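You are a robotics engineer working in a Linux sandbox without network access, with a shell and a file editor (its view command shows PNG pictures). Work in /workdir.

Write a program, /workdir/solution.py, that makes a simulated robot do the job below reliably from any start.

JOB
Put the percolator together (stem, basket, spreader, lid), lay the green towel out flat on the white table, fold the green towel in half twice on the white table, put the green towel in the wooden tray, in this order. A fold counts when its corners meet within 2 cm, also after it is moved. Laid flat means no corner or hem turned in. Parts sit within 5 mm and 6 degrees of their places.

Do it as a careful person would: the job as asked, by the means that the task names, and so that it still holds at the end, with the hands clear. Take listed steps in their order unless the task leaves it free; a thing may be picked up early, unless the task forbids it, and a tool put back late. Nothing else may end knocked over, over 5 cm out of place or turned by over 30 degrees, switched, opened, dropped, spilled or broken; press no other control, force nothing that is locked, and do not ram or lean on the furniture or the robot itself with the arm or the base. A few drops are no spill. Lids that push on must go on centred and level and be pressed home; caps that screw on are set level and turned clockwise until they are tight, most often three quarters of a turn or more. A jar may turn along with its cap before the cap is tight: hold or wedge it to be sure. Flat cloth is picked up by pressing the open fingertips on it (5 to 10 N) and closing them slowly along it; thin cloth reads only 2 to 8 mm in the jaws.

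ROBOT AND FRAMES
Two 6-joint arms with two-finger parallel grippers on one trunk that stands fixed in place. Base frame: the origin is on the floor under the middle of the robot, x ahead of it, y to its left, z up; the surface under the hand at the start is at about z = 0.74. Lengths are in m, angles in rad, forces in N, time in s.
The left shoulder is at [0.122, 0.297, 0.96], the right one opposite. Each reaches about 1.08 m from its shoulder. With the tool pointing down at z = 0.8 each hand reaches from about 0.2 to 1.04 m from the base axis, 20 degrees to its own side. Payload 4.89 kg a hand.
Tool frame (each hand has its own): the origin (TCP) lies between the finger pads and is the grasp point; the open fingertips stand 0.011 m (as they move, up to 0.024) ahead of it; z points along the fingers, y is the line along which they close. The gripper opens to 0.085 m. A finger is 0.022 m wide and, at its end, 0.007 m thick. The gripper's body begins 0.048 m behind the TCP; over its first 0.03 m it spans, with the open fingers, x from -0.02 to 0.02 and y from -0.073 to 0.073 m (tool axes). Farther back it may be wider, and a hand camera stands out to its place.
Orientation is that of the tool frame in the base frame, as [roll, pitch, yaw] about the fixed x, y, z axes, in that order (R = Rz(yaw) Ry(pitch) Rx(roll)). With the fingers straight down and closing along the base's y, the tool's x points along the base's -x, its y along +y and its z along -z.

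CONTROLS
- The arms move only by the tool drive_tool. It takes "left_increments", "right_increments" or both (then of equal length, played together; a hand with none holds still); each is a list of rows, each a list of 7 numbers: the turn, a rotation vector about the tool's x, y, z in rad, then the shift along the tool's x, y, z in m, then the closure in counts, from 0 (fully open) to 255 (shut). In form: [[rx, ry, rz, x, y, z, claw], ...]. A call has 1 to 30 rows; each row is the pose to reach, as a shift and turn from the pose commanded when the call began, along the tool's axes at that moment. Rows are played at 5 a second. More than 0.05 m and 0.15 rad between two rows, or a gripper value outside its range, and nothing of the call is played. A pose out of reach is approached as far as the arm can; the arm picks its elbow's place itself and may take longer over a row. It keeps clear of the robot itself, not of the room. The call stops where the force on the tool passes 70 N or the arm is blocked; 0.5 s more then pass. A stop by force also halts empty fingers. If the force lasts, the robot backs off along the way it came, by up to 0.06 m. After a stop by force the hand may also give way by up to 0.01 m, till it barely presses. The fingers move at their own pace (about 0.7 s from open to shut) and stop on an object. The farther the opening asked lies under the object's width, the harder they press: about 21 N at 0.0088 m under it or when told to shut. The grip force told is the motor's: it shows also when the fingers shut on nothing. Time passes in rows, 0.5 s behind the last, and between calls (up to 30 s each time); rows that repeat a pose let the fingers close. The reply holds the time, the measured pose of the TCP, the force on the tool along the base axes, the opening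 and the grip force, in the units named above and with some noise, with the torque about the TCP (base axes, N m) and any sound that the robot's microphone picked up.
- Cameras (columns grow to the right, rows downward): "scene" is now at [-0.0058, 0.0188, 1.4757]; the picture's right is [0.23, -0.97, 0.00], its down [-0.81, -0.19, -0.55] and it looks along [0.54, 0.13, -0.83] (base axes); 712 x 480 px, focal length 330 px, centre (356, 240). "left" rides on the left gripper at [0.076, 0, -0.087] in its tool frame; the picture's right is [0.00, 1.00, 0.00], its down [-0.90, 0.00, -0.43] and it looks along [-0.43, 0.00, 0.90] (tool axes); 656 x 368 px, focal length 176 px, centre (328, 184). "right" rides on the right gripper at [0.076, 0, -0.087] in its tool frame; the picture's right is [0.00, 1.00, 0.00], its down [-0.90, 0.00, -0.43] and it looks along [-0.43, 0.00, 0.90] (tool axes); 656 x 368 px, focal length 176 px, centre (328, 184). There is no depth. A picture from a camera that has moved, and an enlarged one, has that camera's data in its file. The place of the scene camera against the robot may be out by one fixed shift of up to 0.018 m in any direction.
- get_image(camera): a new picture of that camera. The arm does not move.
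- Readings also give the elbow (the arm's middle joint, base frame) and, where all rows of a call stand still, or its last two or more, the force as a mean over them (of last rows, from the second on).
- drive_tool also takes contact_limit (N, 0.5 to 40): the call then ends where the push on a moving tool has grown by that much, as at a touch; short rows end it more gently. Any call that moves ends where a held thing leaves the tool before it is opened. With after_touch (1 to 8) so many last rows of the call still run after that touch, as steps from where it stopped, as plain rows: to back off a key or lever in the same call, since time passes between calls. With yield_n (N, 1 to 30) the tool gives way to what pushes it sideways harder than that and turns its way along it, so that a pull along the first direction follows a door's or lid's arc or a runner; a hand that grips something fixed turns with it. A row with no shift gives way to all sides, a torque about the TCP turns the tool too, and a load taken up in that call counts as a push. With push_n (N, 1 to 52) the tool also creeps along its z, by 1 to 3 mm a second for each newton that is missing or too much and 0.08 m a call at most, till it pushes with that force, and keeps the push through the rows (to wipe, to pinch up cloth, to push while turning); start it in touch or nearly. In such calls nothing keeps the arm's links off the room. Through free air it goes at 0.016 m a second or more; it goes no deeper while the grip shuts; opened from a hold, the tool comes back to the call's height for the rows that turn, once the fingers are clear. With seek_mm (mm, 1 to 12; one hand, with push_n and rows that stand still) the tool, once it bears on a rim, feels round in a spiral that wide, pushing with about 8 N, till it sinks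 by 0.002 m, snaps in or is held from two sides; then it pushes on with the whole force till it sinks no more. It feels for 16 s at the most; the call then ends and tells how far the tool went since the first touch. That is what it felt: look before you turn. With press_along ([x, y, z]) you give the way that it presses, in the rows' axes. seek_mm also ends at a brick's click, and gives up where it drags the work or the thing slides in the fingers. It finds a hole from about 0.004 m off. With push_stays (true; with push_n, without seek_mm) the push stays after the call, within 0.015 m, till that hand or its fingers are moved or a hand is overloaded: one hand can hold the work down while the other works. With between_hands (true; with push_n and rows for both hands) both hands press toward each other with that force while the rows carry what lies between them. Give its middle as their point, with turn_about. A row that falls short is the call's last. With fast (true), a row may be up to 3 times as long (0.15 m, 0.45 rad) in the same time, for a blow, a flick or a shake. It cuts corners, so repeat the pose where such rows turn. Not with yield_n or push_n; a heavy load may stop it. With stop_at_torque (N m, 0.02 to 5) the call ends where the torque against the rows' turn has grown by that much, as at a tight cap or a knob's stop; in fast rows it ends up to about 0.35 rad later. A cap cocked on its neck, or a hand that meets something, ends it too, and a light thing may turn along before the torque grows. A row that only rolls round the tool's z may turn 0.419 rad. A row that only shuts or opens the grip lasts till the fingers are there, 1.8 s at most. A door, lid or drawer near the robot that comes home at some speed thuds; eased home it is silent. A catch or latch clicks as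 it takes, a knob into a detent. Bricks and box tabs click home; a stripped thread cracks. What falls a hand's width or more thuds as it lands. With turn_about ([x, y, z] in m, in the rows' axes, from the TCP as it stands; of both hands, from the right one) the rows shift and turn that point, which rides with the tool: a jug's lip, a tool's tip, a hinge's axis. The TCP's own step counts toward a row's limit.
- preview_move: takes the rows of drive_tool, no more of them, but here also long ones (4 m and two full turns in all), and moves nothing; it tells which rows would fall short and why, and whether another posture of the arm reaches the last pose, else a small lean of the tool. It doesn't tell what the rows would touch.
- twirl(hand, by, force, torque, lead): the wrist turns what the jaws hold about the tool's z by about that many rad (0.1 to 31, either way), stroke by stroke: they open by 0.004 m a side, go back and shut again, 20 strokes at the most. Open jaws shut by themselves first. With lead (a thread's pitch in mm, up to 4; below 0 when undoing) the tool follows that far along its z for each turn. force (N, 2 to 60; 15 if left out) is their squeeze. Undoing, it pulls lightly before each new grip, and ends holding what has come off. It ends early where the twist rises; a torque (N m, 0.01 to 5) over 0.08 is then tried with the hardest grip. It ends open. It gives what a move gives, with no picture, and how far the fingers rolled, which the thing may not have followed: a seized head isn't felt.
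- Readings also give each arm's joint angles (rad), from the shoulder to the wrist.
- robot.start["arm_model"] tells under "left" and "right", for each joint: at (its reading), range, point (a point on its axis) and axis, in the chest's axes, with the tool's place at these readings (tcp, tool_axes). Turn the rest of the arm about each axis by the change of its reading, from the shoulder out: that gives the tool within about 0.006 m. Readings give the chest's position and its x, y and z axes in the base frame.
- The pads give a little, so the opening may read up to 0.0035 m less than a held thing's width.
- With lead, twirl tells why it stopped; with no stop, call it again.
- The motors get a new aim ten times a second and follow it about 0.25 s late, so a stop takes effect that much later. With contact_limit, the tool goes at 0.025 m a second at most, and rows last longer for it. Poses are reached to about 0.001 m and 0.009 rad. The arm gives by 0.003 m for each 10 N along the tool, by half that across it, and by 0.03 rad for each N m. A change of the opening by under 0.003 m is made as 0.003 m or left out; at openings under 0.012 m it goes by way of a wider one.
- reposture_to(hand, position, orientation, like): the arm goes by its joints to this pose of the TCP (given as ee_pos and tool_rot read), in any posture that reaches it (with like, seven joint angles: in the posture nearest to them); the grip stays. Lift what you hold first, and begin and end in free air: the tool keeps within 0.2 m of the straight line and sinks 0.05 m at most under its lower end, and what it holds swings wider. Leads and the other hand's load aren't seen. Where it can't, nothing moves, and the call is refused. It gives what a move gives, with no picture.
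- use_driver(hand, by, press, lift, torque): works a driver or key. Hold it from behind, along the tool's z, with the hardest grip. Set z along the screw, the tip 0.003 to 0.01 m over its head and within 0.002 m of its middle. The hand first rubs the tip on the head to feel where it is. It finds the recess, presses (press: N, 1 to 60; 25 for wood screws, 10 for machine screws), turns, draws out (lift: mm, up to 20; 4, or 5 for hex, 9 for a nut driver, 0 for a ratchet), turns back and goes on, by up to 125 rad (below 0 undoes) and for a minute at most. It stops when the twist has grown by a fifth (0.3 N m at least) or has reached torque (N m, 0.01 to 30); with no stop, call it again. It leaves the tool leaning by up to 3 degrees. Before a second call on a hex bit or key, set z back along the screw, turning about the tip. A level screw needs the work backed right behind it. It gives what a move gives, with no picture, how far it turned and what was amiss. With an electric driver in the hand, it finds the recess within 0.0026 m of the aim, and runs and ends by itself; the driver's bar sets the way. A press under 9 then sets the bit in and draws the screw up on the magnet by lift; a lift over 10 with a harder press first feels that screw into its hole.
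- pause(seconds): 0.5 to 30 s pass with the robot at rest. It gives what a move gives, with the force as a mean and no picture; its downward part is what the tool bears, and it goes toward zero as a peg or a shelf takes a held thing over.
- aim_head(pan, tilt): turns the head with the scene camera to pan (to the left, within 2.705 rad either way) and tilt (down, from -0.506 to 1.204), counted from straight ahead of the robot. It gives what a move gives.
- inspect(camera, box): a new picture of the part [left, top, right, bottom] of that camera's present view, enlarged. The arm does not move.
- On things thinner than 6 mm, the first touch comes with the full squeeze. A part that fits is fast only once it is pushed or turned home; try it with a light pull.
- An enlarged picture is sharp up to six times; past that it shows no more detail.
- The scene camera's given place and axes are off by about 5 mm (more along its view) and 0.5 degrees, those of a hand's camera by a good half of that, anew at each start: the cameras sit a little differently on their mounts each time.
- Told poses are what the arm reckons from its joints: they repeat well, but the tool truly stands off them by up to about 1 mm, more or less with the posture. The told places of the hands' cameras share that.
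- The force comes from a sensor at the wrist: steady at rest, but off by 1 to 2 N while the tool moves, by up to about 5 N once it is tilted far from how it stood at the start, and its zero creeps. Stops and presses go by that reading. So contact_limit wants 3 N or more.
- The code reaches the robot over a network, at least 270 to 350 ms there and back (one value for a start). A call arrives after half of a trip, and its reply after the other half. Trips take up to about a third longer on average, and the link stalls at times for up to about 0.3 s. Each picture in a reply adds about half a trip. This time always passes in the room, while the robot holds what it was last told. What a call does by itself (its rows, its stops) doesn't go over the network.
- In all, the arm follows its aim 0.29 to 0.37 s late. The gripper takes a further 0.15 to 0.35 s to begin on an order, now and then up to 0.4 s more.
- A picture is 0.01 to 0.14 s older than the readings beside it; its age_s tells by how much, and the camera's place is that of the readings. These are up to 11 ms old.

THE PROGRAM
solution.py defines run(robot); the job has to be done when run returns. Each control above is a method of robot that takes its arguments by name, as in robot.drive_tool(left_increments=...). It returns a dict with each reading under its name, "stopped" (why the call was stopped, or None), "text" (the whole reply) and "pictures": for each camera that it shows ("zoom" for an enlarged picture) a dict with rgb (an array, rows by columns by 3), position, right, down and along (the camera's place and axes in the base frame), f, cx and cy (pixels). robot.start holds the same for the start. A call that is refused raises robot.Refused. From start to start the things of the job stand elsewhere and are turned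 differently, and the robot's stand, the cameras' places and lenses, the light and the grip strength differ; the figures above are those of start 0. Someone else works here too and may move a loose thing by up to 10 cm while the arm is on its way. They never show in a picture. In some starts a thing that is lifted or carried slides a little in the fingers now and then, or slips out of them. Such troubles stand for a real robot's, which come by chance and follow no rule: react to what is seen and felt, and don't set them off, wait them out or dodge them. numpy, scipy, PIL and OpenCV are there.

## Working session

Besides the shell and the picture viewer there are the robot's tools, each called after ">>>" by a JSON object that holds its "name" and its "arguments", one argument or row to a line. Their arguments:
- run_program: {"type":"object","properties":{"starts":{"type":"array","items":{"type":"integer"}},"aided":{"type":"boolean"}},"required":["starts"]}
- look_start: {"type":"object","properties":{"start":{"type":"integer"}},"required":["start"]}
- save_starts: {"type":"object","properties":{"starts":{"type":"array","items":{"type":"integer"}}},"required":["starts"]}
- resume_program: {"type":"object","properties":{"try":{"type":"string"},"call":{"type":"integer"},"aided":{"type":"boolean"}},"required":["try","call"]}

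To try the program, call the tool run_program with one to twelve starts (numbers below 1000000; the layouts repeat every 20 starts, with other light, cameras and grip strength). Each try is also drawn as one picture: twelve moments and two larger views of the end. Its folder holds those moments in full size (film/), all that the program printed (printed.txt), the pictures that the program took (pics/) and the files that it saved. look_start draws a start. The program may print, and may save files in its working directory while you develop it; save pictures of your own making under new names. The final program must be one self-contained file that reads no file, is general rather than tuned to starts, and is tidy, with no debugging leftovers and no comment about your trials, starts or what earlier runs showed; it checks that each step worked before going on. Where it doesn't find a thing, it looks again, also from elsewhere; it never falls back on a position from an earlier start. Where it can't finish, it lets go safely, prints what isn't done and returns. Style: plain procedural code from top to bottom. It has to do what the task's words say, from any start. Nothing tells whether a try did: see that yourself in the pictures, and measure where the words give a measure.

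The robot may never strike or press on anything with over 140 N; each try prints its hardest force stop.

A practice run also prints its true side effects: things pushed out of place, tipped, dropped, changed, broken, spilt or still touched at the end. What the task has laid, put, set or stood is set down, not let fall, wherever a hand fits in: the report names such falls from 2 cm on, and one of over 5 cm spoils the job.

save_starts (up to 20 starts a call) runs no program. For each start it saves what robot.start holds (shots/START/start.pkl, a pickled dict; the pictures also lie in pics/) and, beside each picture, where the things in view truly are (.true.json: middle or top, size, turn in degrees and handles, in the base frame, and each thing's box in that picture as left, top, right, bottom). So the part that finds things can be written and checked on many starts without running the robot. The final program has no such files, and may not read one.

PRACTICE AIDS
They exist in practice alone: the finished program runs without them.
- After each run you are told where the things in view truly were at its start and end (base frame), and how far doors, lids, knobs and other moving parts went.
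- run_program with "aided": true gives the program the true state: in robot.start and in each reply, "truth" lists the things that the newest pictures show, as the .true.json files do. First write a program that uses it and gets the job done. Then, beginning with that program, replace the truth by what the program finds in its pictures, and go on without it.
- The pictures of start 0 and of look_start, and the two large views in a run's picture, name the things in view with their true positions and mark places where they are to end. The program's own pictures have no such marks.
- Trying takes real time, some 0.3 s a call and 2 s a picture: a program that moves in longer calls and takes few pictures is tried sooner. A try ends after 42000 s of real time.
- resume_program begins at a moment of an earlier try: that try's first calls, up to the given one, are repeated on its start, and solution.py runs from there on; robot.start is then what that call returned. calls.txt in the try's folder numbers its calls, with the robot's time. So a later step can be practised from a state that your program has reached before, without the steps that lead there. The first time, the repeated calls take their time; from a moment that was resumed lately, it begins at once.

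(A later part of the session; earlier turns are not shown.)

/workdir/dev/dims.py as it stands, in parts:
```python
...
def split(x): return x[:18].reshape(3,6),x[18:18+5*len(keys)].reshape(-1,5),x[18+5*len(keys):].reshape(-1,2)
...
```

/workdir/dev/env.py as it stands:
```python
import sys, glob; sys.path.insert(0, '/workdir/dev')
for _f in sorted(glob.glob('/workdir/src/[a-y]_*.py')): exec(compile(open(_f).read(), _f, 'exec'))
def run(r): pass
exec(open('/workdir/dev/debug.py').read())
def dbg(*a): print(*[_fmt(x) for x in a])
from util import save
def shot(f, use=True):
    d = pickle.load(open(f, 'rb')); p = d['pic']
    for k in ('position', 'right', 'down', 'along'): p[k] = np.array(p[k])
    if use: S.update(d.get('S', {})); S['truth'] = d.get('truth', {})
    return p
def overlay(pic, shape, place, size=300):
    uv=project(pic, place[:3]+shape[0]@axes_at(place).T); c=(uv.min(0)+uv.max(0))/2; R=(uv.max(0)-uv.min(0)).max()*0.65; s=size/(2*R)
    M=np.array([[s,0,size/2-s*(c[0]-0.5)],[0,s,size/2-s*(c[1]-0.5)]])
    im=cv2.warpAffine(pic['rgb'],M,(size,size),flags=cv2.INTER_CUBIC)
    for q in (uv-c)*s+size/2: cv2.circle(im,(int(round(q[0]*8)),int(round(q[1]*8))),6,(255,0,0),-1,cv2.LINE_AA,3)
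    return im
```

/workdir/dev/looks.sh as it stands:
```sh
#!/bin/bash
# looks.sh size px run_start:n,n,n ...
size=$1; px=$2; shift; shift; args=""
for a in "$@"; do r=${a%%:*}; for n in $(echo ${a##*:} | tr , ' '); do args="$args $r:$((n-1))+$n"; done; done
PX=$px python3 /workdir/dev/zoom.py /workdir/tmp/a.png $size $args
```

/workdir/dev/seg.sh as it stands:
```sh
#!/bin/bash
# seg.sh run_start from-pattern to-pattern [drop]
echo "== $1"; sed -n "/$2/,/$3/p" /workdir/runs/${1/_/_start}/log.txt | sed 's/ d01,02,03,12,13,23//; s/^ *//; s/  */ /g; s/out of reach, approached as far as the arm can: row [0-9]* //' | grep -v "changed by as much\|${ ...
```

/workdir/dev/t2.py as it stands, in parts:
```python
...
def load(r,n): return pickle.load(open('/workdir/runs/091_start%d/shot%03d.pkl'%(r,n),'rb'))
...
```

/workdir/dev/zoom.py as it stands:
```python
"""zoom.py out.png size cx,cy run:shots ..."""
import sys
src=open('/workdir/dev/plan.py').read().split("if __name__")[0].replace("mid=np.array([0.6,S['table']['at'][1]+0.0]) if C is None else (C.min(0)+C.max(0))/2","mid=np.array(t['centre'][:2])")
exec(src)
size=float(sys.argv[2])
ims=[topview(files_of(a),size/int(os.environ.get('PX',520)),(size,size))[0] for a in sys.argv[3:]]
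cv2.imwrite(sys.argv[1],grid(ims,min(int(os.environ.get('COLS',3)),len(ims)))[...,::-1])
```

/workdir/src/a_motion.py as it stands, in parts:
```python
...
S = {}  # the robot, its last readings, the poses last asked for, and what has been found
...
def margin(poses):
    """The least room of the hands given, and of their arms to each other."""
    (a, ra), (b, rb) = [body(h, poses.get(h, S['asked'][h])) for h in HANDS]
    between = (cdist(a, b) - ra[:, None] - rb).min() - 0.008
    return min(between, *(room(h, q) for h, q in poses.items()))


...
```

```bash
cd /workdir; for s in 112 113 115 116 119 120 130 128; do W=135 dev/seg.sh 092_$s 'FLAT' 'END' 'peek\|truth\|FLAT\|END\|far end\|slide' | sed -n '1p;/pack #/,$p' | sed 's/pinched (\(left\|right\) \[[^]]*\]/pinched \1/; s/(right \[[^]]*\]/right/'; done
```

```text
== 092_112
319 756 pack #66 [296. 296. 226. 222.] fill 0.988
319 756 TURN OVER -0.049 [0.6845 0.0185] -1.578
328 782 pack #68 [300. 298. 226. 223.] fill 0.974
328 782 TURN OVER 0.036 [0.6807 0.0492] 0.246
330 787 still there 0.905 0.907
332 792 touched -0.002 (-2.100 1.100 -0.200)
333 795 pinched right 0.0000 15)
339 805 pack #71 [299. 298. 226. 226.] fill 0.973
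339 805 TURN OVER 0.037 [0.6807 0.0485] 0.250
341 811 still there 0.928 0.907
343 816 touched -0.002 (-2.000 0.600 -0.500)
344 818 pinched right 0.0000 16)
350 828 pack #74 [299. 297. 226. 226.] fill 0.979
350 828 TURN OVER 0.040 [0.6803 0.0461] 0.266
352 834 still there 0.922 0.907
354 839 touched -0.002 (-2.100 0.800 -0.600)
355 841 pinched right 0.0000 16)
361 852 pack #77 [299. 298. 226. 226.] fill 0.975
361 852 TURN OVER 0.039 [0.6799 0.0444] 0.281
363 857 still there 0.923 0.900
365 862 touched -0.002 (-2.000 0.500 -1.200)
366 865 pinched right 0.0000 16)
372 875 pack #80 [299. 298. 226. 226.] fill 0.976
== 092_113
303 720 pack #67 [296. 293. 227. 226.] fill 0.986
303 720 TURN OVER -0.070 [0.7035 0.0841] -1.591
312 746 pack #69 [300. 295. 223. 224.] fill 0.980
312 746 TURN OVER 0.039 [0.6603 0.173 ] -0.014
315 756 still there 0.968 0.735
317 761 touched -0.002 (-3.100 -0.200 2.300)
318 763 pinched right 0.0000 24)
325 778 pack #72 [299. 293. 225. 226.] fill 0.981
325 778 TURN OVER 0.041 [0.6601 0.172 ] -0.015
328 789 still there 0.966 0.744
330 794 touched -0.002 (-3.000 -0.700 1.700)
331 796 pinched right 0.0000 24)
338 812 pack #75 [298. 294. 224. 224.] fill 0.985
338 812 TURN OVER 0.042 [0.6595 0.1705] -0.000
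341 822 still there 0.968 0.747
343 828 touched -0.002 (-2.900 -0.100 2.200)
344 830 pinched right 0.0000 24)
351 845 pack #78 [300. 294. 224. 224.] fill 0.985
351 845 TURN OVER 0.043 [0.6587 0.1684] 0.015
354 856 still there 0.965 0.747
356 861 touched -0.002 (-2.900 -0.200 1.300)
357 863 pinched right 0.0000 24)
364 878 pack #81 [300. 294. 223. 224.] fill 0.981
== 092_115
264 594 pack #62 [297. 295. 226. 225.] fill 0.981
264 594 TURN OVER -0.124 [0.8054 0.0349] -1.615
281 640 pack #64 [302. 293. 225. 226.] fill 0.959
281 640 TURN OVER 0.034 [0.6213 0.0869] 0.513
283 645 still there 0.914 0.896
285 650 touched -0.002 (-2.800 0.700 -0.200)
286 653 pinched right 0.0000 19)
292 663 pack #67 [297. 296. 225. 227.] fill 0.962
292 663 TURN OVER 0.036 [0.6198 0.0848] 0.522
294 668 still there 0.926 0.890
296 673 touched -0.002 (-3.000 1.200 -0.400)
297 676 pinched right 0.0000 19)
303 686 pack #70 [302. 296. 225. 227.] fill 0.958
303 686 TURN OVER 0.031 [0.6205 0.0849] 0.527
305 691 still there 0.921 0.894
307 696 touched -0.002 (-2.300 1.000 0.400)
308 698 pinched right 0.0000 18)
314 709 pack #73 [301. 297. 224. 226.] fill 0.960
314 709 TURN OVER 0.029 [0.621 0.0837] 0.535
316 714 still there 0.926 0.892
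318 719 touched -0.002 (-2.900 0.300 -0.100)
319 721 pinched right 0.0000 19)
325 732 pack #76 [299. 296. 225. 227.] fill 0.966
== 092_116
268 650 pack #64 [297. 293. 227. 223.] fill 0.979
268 650 TURN OVER -0.114 [0.7802 0.0488] -1.491
278 677 pack #66 [300. 294. 222. 220.] fill 0.983
278 677 TURN OVER 0.035 [0.6602 0.1522] -0.020
281 688 still there 0.950 0.741
283 694 touched -0.002 (0.000 0.000 1.500)
284 696 pinched right 0.0000 20)
291 712 pack #69 [298. 293. 223. 225.] fill 0.980
291 712 TURN OVER 0.035 [0.6609 0.1518] -0.022
294 722 still there 0.956 0.742
296 728 touched -0.002 (0.000 0.100 1.300)
297 730 pinched right 0.0000 20)
304 745 pack #72 [298. 294. 224. 224.] fill 0.978
304 745 TURN OVER 0.036 [0.6605 0.1513] -0.009
307 756 still there 0.959 0.745
309 762 touched -0.003 (-0.600 0.200 1.200)
310 764 pinched right 0.0000 20)
317 779 pack #75 [300. 294. 223. 226.] fill 0.975
317 779 TURN OVER 0.037 [0.6603 0.1504] -0.009
320 790 still there 0.962 0.747
322 795 touched -0.002 (-0.200 0.000 1.600)
323 797 pinched right 0.0000 19)
330 813 pack #78 [298. 292. 222. 226.] fill 0.981
== 092_119
265 594 pack #62 [296. 294. 227. 224.] fill 0.980
265 594 TURN OVER -0.098 [0.7472 0.0323] -1.498
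275 620 pack #64 [302. 296. 224. 224.] fill 0.968
275 620 TURN OVER 0.043 [0.6607 0.0302] 0.257
277 626 still there 0.921 0.919
279 632 touched -0.003 (1.300 1.500 0.200)
280 634 pinched right 0.0000 31)
286 644 pack #67 [302. 296. 222. 225.] fill 0.973
286 644 TURN OVER 0.044 [0.6612 0.0291] 0.260
288 650 still there 0.939 0.917
290 655 touched -0.003 (0.900 1.800 0.500)
291 657 pinched right 0.0000 31)
297 667 pack #70 [301. 295. 224. 226.] fill 0.967
297 667 TURN OVER 0.048 [0.6602 0.0269] 0.275
299 673 still there 0.944 0.919
301 678 touched -0.003 (0.900 1.000 0.400)
302 680 pinched right 0.0000 29)
308 690 pack #73 [302. 296. 224. 226.] fill 0.967
308 690 TURN OVER 0.046 [0.6595 0.0233] 0.294
310 696 still there 0.937 0.921
312 701 touched -0.003 (0.900 1.000 0.600)
313 704 pinched right 0.0000 31)
319 714 pack #76 [302. 295. 224. 225.] fill 0.970
== 092_120
335 760 pack #76 [296. 294. 226. 223.] fill 0.988
335 760 TURN OVER -0.087 [0.7345 0.1034] -1.646
345 788 pack #78 [297. 295. 226. 225.] fill 0.981
345 788 TURN OVER 0.044 [0.6661 0.1907] 0.082
348 799 still there 0.955 0.734
350 804 touched -0.002 (0.000 -2.000 1.900)
351 806 pinched right 0.0000 21)
358 821 pack #81 [297. 296. 226. 225.] fill 0.983
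358 821 TURN OVER 0.044 [0.6656 0.1897] 0.089
361 832 still there 0.957 0.736
363 837 touched -0.002 (0.700 -2.400 2.800)
364 839 pinched right 0.0000 21)
371 854 pack #84 [298. 296. 227. 226.] fill 0.979
371 854 TURN OVER 0.041 [0.6644 0.1882] 0.099
374 865 still there 0.956 0.733
376 870 touched -0.002 (0.400 -1.900 2.700)
377 872 pinched right 0.0000 22)
384 887 pack #87 [298. 297. 226. 227.] fill 0.979
384 887 TURN OVER 0.037 [0.6645 0.1869] 0.108
387 897 still there 0.964 0.732
389 902 touched -0.002 (-0.400 -1.600 2.000)
390 905 pinched right 0.0000 22)
397 920 pack #90 [297. 298. 227. 227.] fill 0.978
== 092_130
324 747 pack #73 [295. 296. 226. 224.] fill 0.973
324 747 TURN OVER -0.099 [0.7874 0.052 ] -1.619
334 774 pack #75 [294. 296. 226. 226.] fill 0.977
334 774 TURN OVER 0.042 [0.6611 0.1755] 0.009
337 785 still there 0.970 0.748
339 790 touched -0.002 (0.400 2.300 -3.900)
340 792 pinched right 0.0000 24)
347 807 pack #78 [296. 295. 228. 227.] fill 0.969
347 807 TURN OVER 0.043 [0.6609 0.1745] 0.023
350 818 still there 0.965 0.744
352 823 touched -0.002 (0.300 2.100 -4.300)
353 825 pinched right 0.0000 24)
360 840 pack #81 [296. 296. 227. 227.] fill 0.971
360 840 TURN OVER 0.043 [0.6597 0.1711] 0.042
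363 850 still there 0.959 0.741
365 856 touched -0.002 (-0.200 2.000 -4.600)
366 858 pinched right 0.0000 24)
373 873 pack #84 [297. 294. 227. 225.] fill 0.975
373 873 TURN OVER 0.044 [0.6583 0.1687] 0.061
376 884 still there 0.965 0.744
378 889 touched -0.002 (-0.200 2.000 -4.400)
379 891 pinched right 0.0000 22)
386 906 pack #87 [297. 295. 227. 225.] fill 0.973
== 092_128
379 928 pack #72 [296. 292. 226. 221.] fill 0.977
379 928 TURN OVER -0.100 [0.7274 0.136 ] -1.669
388 954 pack #74 [298. 294. 224. 222.] fill 0.977
388 954 TURN OVER 0.039 [0.6606 0.1909] -0.012
391 964 still there 0.937 0.744
393 970 touched -0.002 (-1.100 -2.900 1.600)
394 972 pinched right 0.0000 28)
394 972 File "solution.py", line 1975, in g | if time.time() - _T0 > LIMIT: raise TimeoutError('real time') | ^^^^^^^^^^^^^^^^^^^^^^^^^
394 972 real time 4503
```

```bash
cd /workdir; cat > dev/brief.py <<'E'
import sys,glob,re
for d in sorted(glob.glob('/workdir/runs/%s_*'%sys.argv[1])):
    if sys.argv[2:] and d.split('start')[1] not in sys.argv[2:]: continue
    o=[]; on=False
    for l in open(d+'/log.txt'):
        c,t,l=l.split(None,2); l=l.strip(); w=l.split()
        if l.startswith('DONE lid'): on=True; o.append('lid@'+c)
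        if not on: continue
        if w[0]=='LOOK': o.append('| %s@%s %s'%(w[2],c,w[-1][1:4]))
        elif l.startswith('near hem'): o.append('nh'+w[2][1:4])
        elif w[0]=='taut': o.append('T'+w[1][2:4])
        elif w[0]=='next' and w[1] in('None','False'): o.append('next'+w[1])
        elif l.startswith('lay again'): o.append('AGAIN'+w[2])
        elif w[0]=='slide': o.append('slide')
        elif w[0]=='sheet': o.append('{'+','.join('%d/c%s:%s z%s b%s h%s s%s'%(i,*m) for i,m in enumerate(re.findall(r'c(\d): *(\d+) z *(-?\d+) b0?([\d.]+) h0?([\d.]+) s *(-?\d+)',l)) if int(m[1])>6 and int(m[1])<200 or int(m[2])>7 or float(m[3])>.42 or float(m[4])>.55 or int(m[5])>25)+'}')
        elif 'smoothed' in l and o[-1]!='smooth': o.append('smooth')
        elif l.startswith('still there') and float(w[2])<.75: o.append('MOVED')
        elif w[0]=='stopped:' and 'as much' not in l: o.append('STOP@%s(%s)'%(c,'lost' if 'left the tool' in l else 'arm' if 'other arm' in l else 'FORCE' if 'limit' in l else l[9:70]))
        elif w[0]=='pinched' and ' 0.0000 ' in l: o.append('empty@'+c)
        elif w[0] in('FLAT','FOLDED','AWAY'): o.append(w[0]+'@'+c+(l[l.rindex('('):] if w[0]!='FLAT' and '(' in l else ''))
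        elif w[0]=='pack': o.append('P'+w[1]+re.search(r'\[.*\]',l)[0].replace('.',''))
        elif w[0]=='real': o.append(w[-1]+'s')
        elif 'Error' in l: o.append(l[-60:])
    print(d.split('start')[1],' '.join(o))
E
python3 dev/brief.py 092 | sed 's/\(P#[^]]*]\).*empty.*/\1.../'; dev/seg.sh 092_123 'LOOK 0' 'LOOK 2' 'truth\|peek'; tail -8 runs/092_start117/log.txt | cut -c1-190
```

```text
112 lid@116 | #39@119 .28 T43 T20 | #43@173 .71 nh.71 T49 T27 | #47@228 .87 nh.94 AGAIN-1 slide | #52@267 .94 nh.95 {} smooth | #58@287 .94 nh.95 {} FLAT@287 P#66[296 296 226 222]...
113 lid@116 | #39@119 .28 T42 T23 | #43@173 .85 nh.95 AGAIN-1 slide | #48@212 .90 nh.95 {1/c3:1 z3 b.04 h.78 s24} AGAIN-1 slide | #53@251 .94 nh.95 {} smooth | #59@271 .95 nh.96 {} FLAT@271 P#67[296 293 227 226]...
114 lid@182 | #60@185 .28 T42 T39 T26 | #65@259 .86 nh.81 T51 T26 | #69@315 .85 nh.93 AGAIN-1 slide | #74@354 .94 nh.94 {1/c1:5 z1 b.49 h.20 s7,3/c3:12 z21 b.81 h.41 s13} smooth | #80@376 .94 nh.94 {3/c3:7 z18 b.63 h.29 s12} AGAIN1 slide | #85@415 .94 nh.96 {0/c1:7 z11 b.34 h.14 s9,2/c3:22 z1 b.93 h.61 s13} smooth | #91@436 .94 nh.96 {0/c1:5 z10 b.19 h.08 s7,2/c3:24 z1 b.94 h.68 s10} AGAIN1 slide | #96@475 .94 nh.94 {3/c3:15 z19 b.84 h.50 s17} smooth | #102@496 .95 nh.94 {3/c3:17 z13 b.82 h.43 s16}    ^^^^^^^^^^^^^^^^^^^^^^^^^^^^^^^ | TimeoutError: real time 4527s
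115 lid@116 | #39@119 .28 T43 T26 | #43@173 .85 nh.94 AGAIN-1 slide | #48@212 .93 nh.95 {3/c1:1 z9 b.01 h.07 s10} smooth | #54@232 .94 nh.95 {3/c1:0 z9 b.02 h.07 s9} FLAT@232 P#62[297 295 226 225]...
116 lid@120 | #41@123 .28 T42 T26 | #45@177 .84 nh.95 AGAIN-1 slide | #50@216 .94 nh.96 {} smooth | #56@236 .95 nh.95 {} FLAT@236 P#64[297 293 227 223]...
== 092_123
122 269 LOOK 0 #40 spread 0.280
122 269 corners #40 0.85 c2:75 0.84 c3:1 0.82 c0:13 0.72 c1:61 0.50 c1:57 0.50 c2:68
128 288 pinched (left [ 0.7348 0.2049 0.7666 -0.2599] 0.0027 29)
129 289 lay 0.824 end [ 0.9 -0.1] way -0.785 margin 0.036
136 312 corners #41 0.72 c1:62 0.68 c3:60 0.67 c3:131 0.59 c2:194 0.56 c1:17 0.50 c1:50
136 312 next None
141 318 LOOK 1 #43 spread 0.102
141 318 corners #43 0.75 c2:55 0.66 c2:49 0.65 c3:39 0.50 c1:51 0.50 c2:47 0.50 c2:48
142 322 stopped: short left hand (row 1: the arm would meet the other arm; short by 0.024 m and 0.0 rad) 0.737 0.794
142 322 next False
144 322 LOOK 2 #45 spread 0.093
438 1021 DBG FAILED ^^^^^
  File "solution.py", line 1975, in g
    if time.time() - _T0 > LIMIT: raise TimeoutError('real time')
                                  ^^^^^^^^^^^^^^^^^^^^^^^^^^^^^^^
TimeoutError: real time

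438 1021   File "solution.py", line 1975, in g |     if time.time() - _T0 > LIMIT: raise TimeoutError('real time') |                                   ^^^^^^^^^^^^^^^^^^^^^^^^^^^^^^^ | Timeo
438 1021 real time 4536Traceback (most recent call last):
  File "/workdir/dev/brief.py", line 6, in <module>
    c,t,l=l.split(None,2); l=l.strip(); w=l.split()
    ^^^^^
ValueError: not enough values to unpack (expected 3, got 1)
```

```bash
cd /workdir; sed -i "s/^        c,t,l=l.split/        if not re.match(r' *\\\\d+ +\\\\d+ +\\\\S',l): continue\n        c,t,l=l.split/; s/o.append(l\[-60:\])/o.append(l[-25:] if 'Timeout' in l else l[-90:])/" dev/brief.py; python3 dev/brief.py 092 117 119 120 128 129 130 | sed 's/\(P#[^]]*]\).*empty.*/\1.../'; W=150 dev/seg.sh 092_117 'FLAT' 'DBG' 'truth\|slide' | tail -22 | head -20; cat > dev/t.py <<'E'
exec(open('/workdir/dev/env.py').read())
d=pickle.load(open('/workdir/runs/092_start123/shot043.pkl','rb')); S.update(d['S']); S['assembled']=True; S['asked']=d['asked']; print(d['asked'], margin(d['asked']))
E
python3 dev/t.py; COLS=4 dev/looks.sh 0.56 380 092_114:74,80,85,96 092_123:43 092_112:43 092_114:65 092_113:48
```

```text
117 lid@139 | #49@142 .28 T48 T39 T53 T23 | #55@235 .72 nh.72 T51 T26 | #59@291 .85 nh.94 AGAIN-1 slide | #64@330 .93 nh.95 {} smooth | #70@350 .94 nh.95 {} FLAT@350 P#78[297 297 220 225] slide P#80[300 296 220 220] P#85[227 227 146 145] FOLDED@410(3 7 11 8 14 8) P#88[228 224 147 146] | TimeoutError: real time 4536s
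119 lid@116 | #39@119 .28 T43 T26 | #43@174 .85 nh.95 AGAIN-1 slide | #48@213 .94 nh.96 {} smooth | #54@233 .93 nh.96 {} FLAT@233 P#62[296 294 227 224]...
120 lid@129 | #42@132 .28 T41 T26 | #46@186 .87 nh.94 AGAIN-1 slide | #51@225 .94 nh.95 {} smooth | #57@245 .94 nh.95 {2/c0:3 z1 b.50 h.39 s14} AGAIN-1 slide | #62@283 .95 nh.95 {} smooth | #68@303 .95 nh.95 {} FLAT@303 P#76[296 294 226 223]...
128 lid@116 | #39@119 .27 T41 T17 nextFalse | #43@169 .25 T41 T22 | #49@233 .26 T47 T22 | #53@288 .75 nh.94 AGAIN-1 slide | #58@327 .92 nh.95 {} smooth | #64@347 .93 nh.96 {} FLAT@347 P#72[296 292 226 221]...
129 lid@122 | #40@125 .28 T43 T18 nextFalse | #46@177 .30 T41 T23 | #50@232 .65 nh.63 T51 T27 | #54@287 .86 nh.94 AGAIN-1 slide | #59@326 .92 nh.94 {2/c3:18 z1 b.87 h.48 s13} smooth | #65@347 .93 nh.94 {2/c3:18 z1 b.86 h.47 s8} AGAIN-1 slide | #70@386 .93 nh.94 {2/c3:18 z1 b.87 h.48 s10} smooth | #76@407 .94 nh.94 {2/c3:18 z1 b.87 h.48 s6} AGAIN1 | TimeoutError: real time 4514s
130 lid@116 | #39@119 .28 T43 T20 | #43@173 .78 nh.89 AGAIN-1 slide | #48@211 .94 nh.94 {1/c3:2 z8 b.03 h.07 s10,3/c1:7 z1 b.77 h.39 s12} smooth | #54@233 .95 nh.94 {1/c3:2 z9 b.04 h.09 s9,3/c1:6 z1 b.58 h.28 s11} AGAIN1 slide | #59@272 .94 nh.94 {} smooth | #65@292 .95 nh.94 {} FLAT@292 P#73[295 296 226 224]...
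382 869 TURN OVER -0.093 [0.7492 0.0165] -1.604
392 896 pack #80 [300. 296. 220. 220.] fill 0.984
392 896 TURN OVER 0.037 [0.6605 0.1535] -0.000
395 907 still there 0.963 0.742
397 912 touched -0.002 (0.400 -0.600 0.800)
398 914 pinched (right [0.5237 0.0441 0.7615 3.1416] 0.0020 43)
400 923 pinched (left [ 0.5159 0.2385 0.7659 -1.5799] 0.0024 43) (right [0.5236 0.0381 0.7769 3.1416] 0.0020 43)
401 923 peek39 traced [[521,269,759],[519,268,757],[808,266,743],[811,258,742]] open 0.500 top 0.766 (3 287 290 289 292 8)
403 930 peek40 down [[791,269,767],[785,268,773],[806,266,741],[809,258,741]] open 0.260 top 0.773 (8 30 33 38 41 8)
410 945 pack #85 [227. 227. 146. 145.] fill 0.954
410 945 FOLDED [[805,267,749],[802,269,749],[806,266,742],[809,258,743]] open 0.260 top 0.767 (3 7 11 8 14 8)
413 955 tray 0.949 [ 0.003 -0.003] 0.000
413 955 CARRY [ 0.4992 -0.0119] -1.304 -1.204 0.033
423 980 pack #88 [228. 224. 147. 146.] fill 0.951
423 980 CARRY [ 0.4992 -0.0119] -1.304 -1.204 0.033
425 987 still there 0.938 1.000
429 1001 pinched (left [ 0.5937 -0.0453 0.7684 -1.3163] 0.0072 6)
430 1001 peek41 pinched [[388,23,747],[387,20,748],[387,24,741],[395,30,742]] open 0.230 top 0.773 (3 6 11 8 14 10)
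432 1008 pinched (left [ 0.583 -0.043 0.7824 -1.3163] 0.0028 42) (right [ 0.5096 -0.0785 0.7659 0.2545] 0.0036 43)
433 1008 peek42 traced [[387,24,748],[387,21,748],[387,25,741],[395,30,743]] open 0.230 top 0.780 (2 7 11 8 13 9)
{'left': array([ 0.8922, -0.0951,  0.8825,  0.0204,  0.3316, -0.2053]), 'right': array([ 0.6454,  0.0786,  1.12  , -1.5708,  0.    ,  0.    ])} 0.020009458360337302
```

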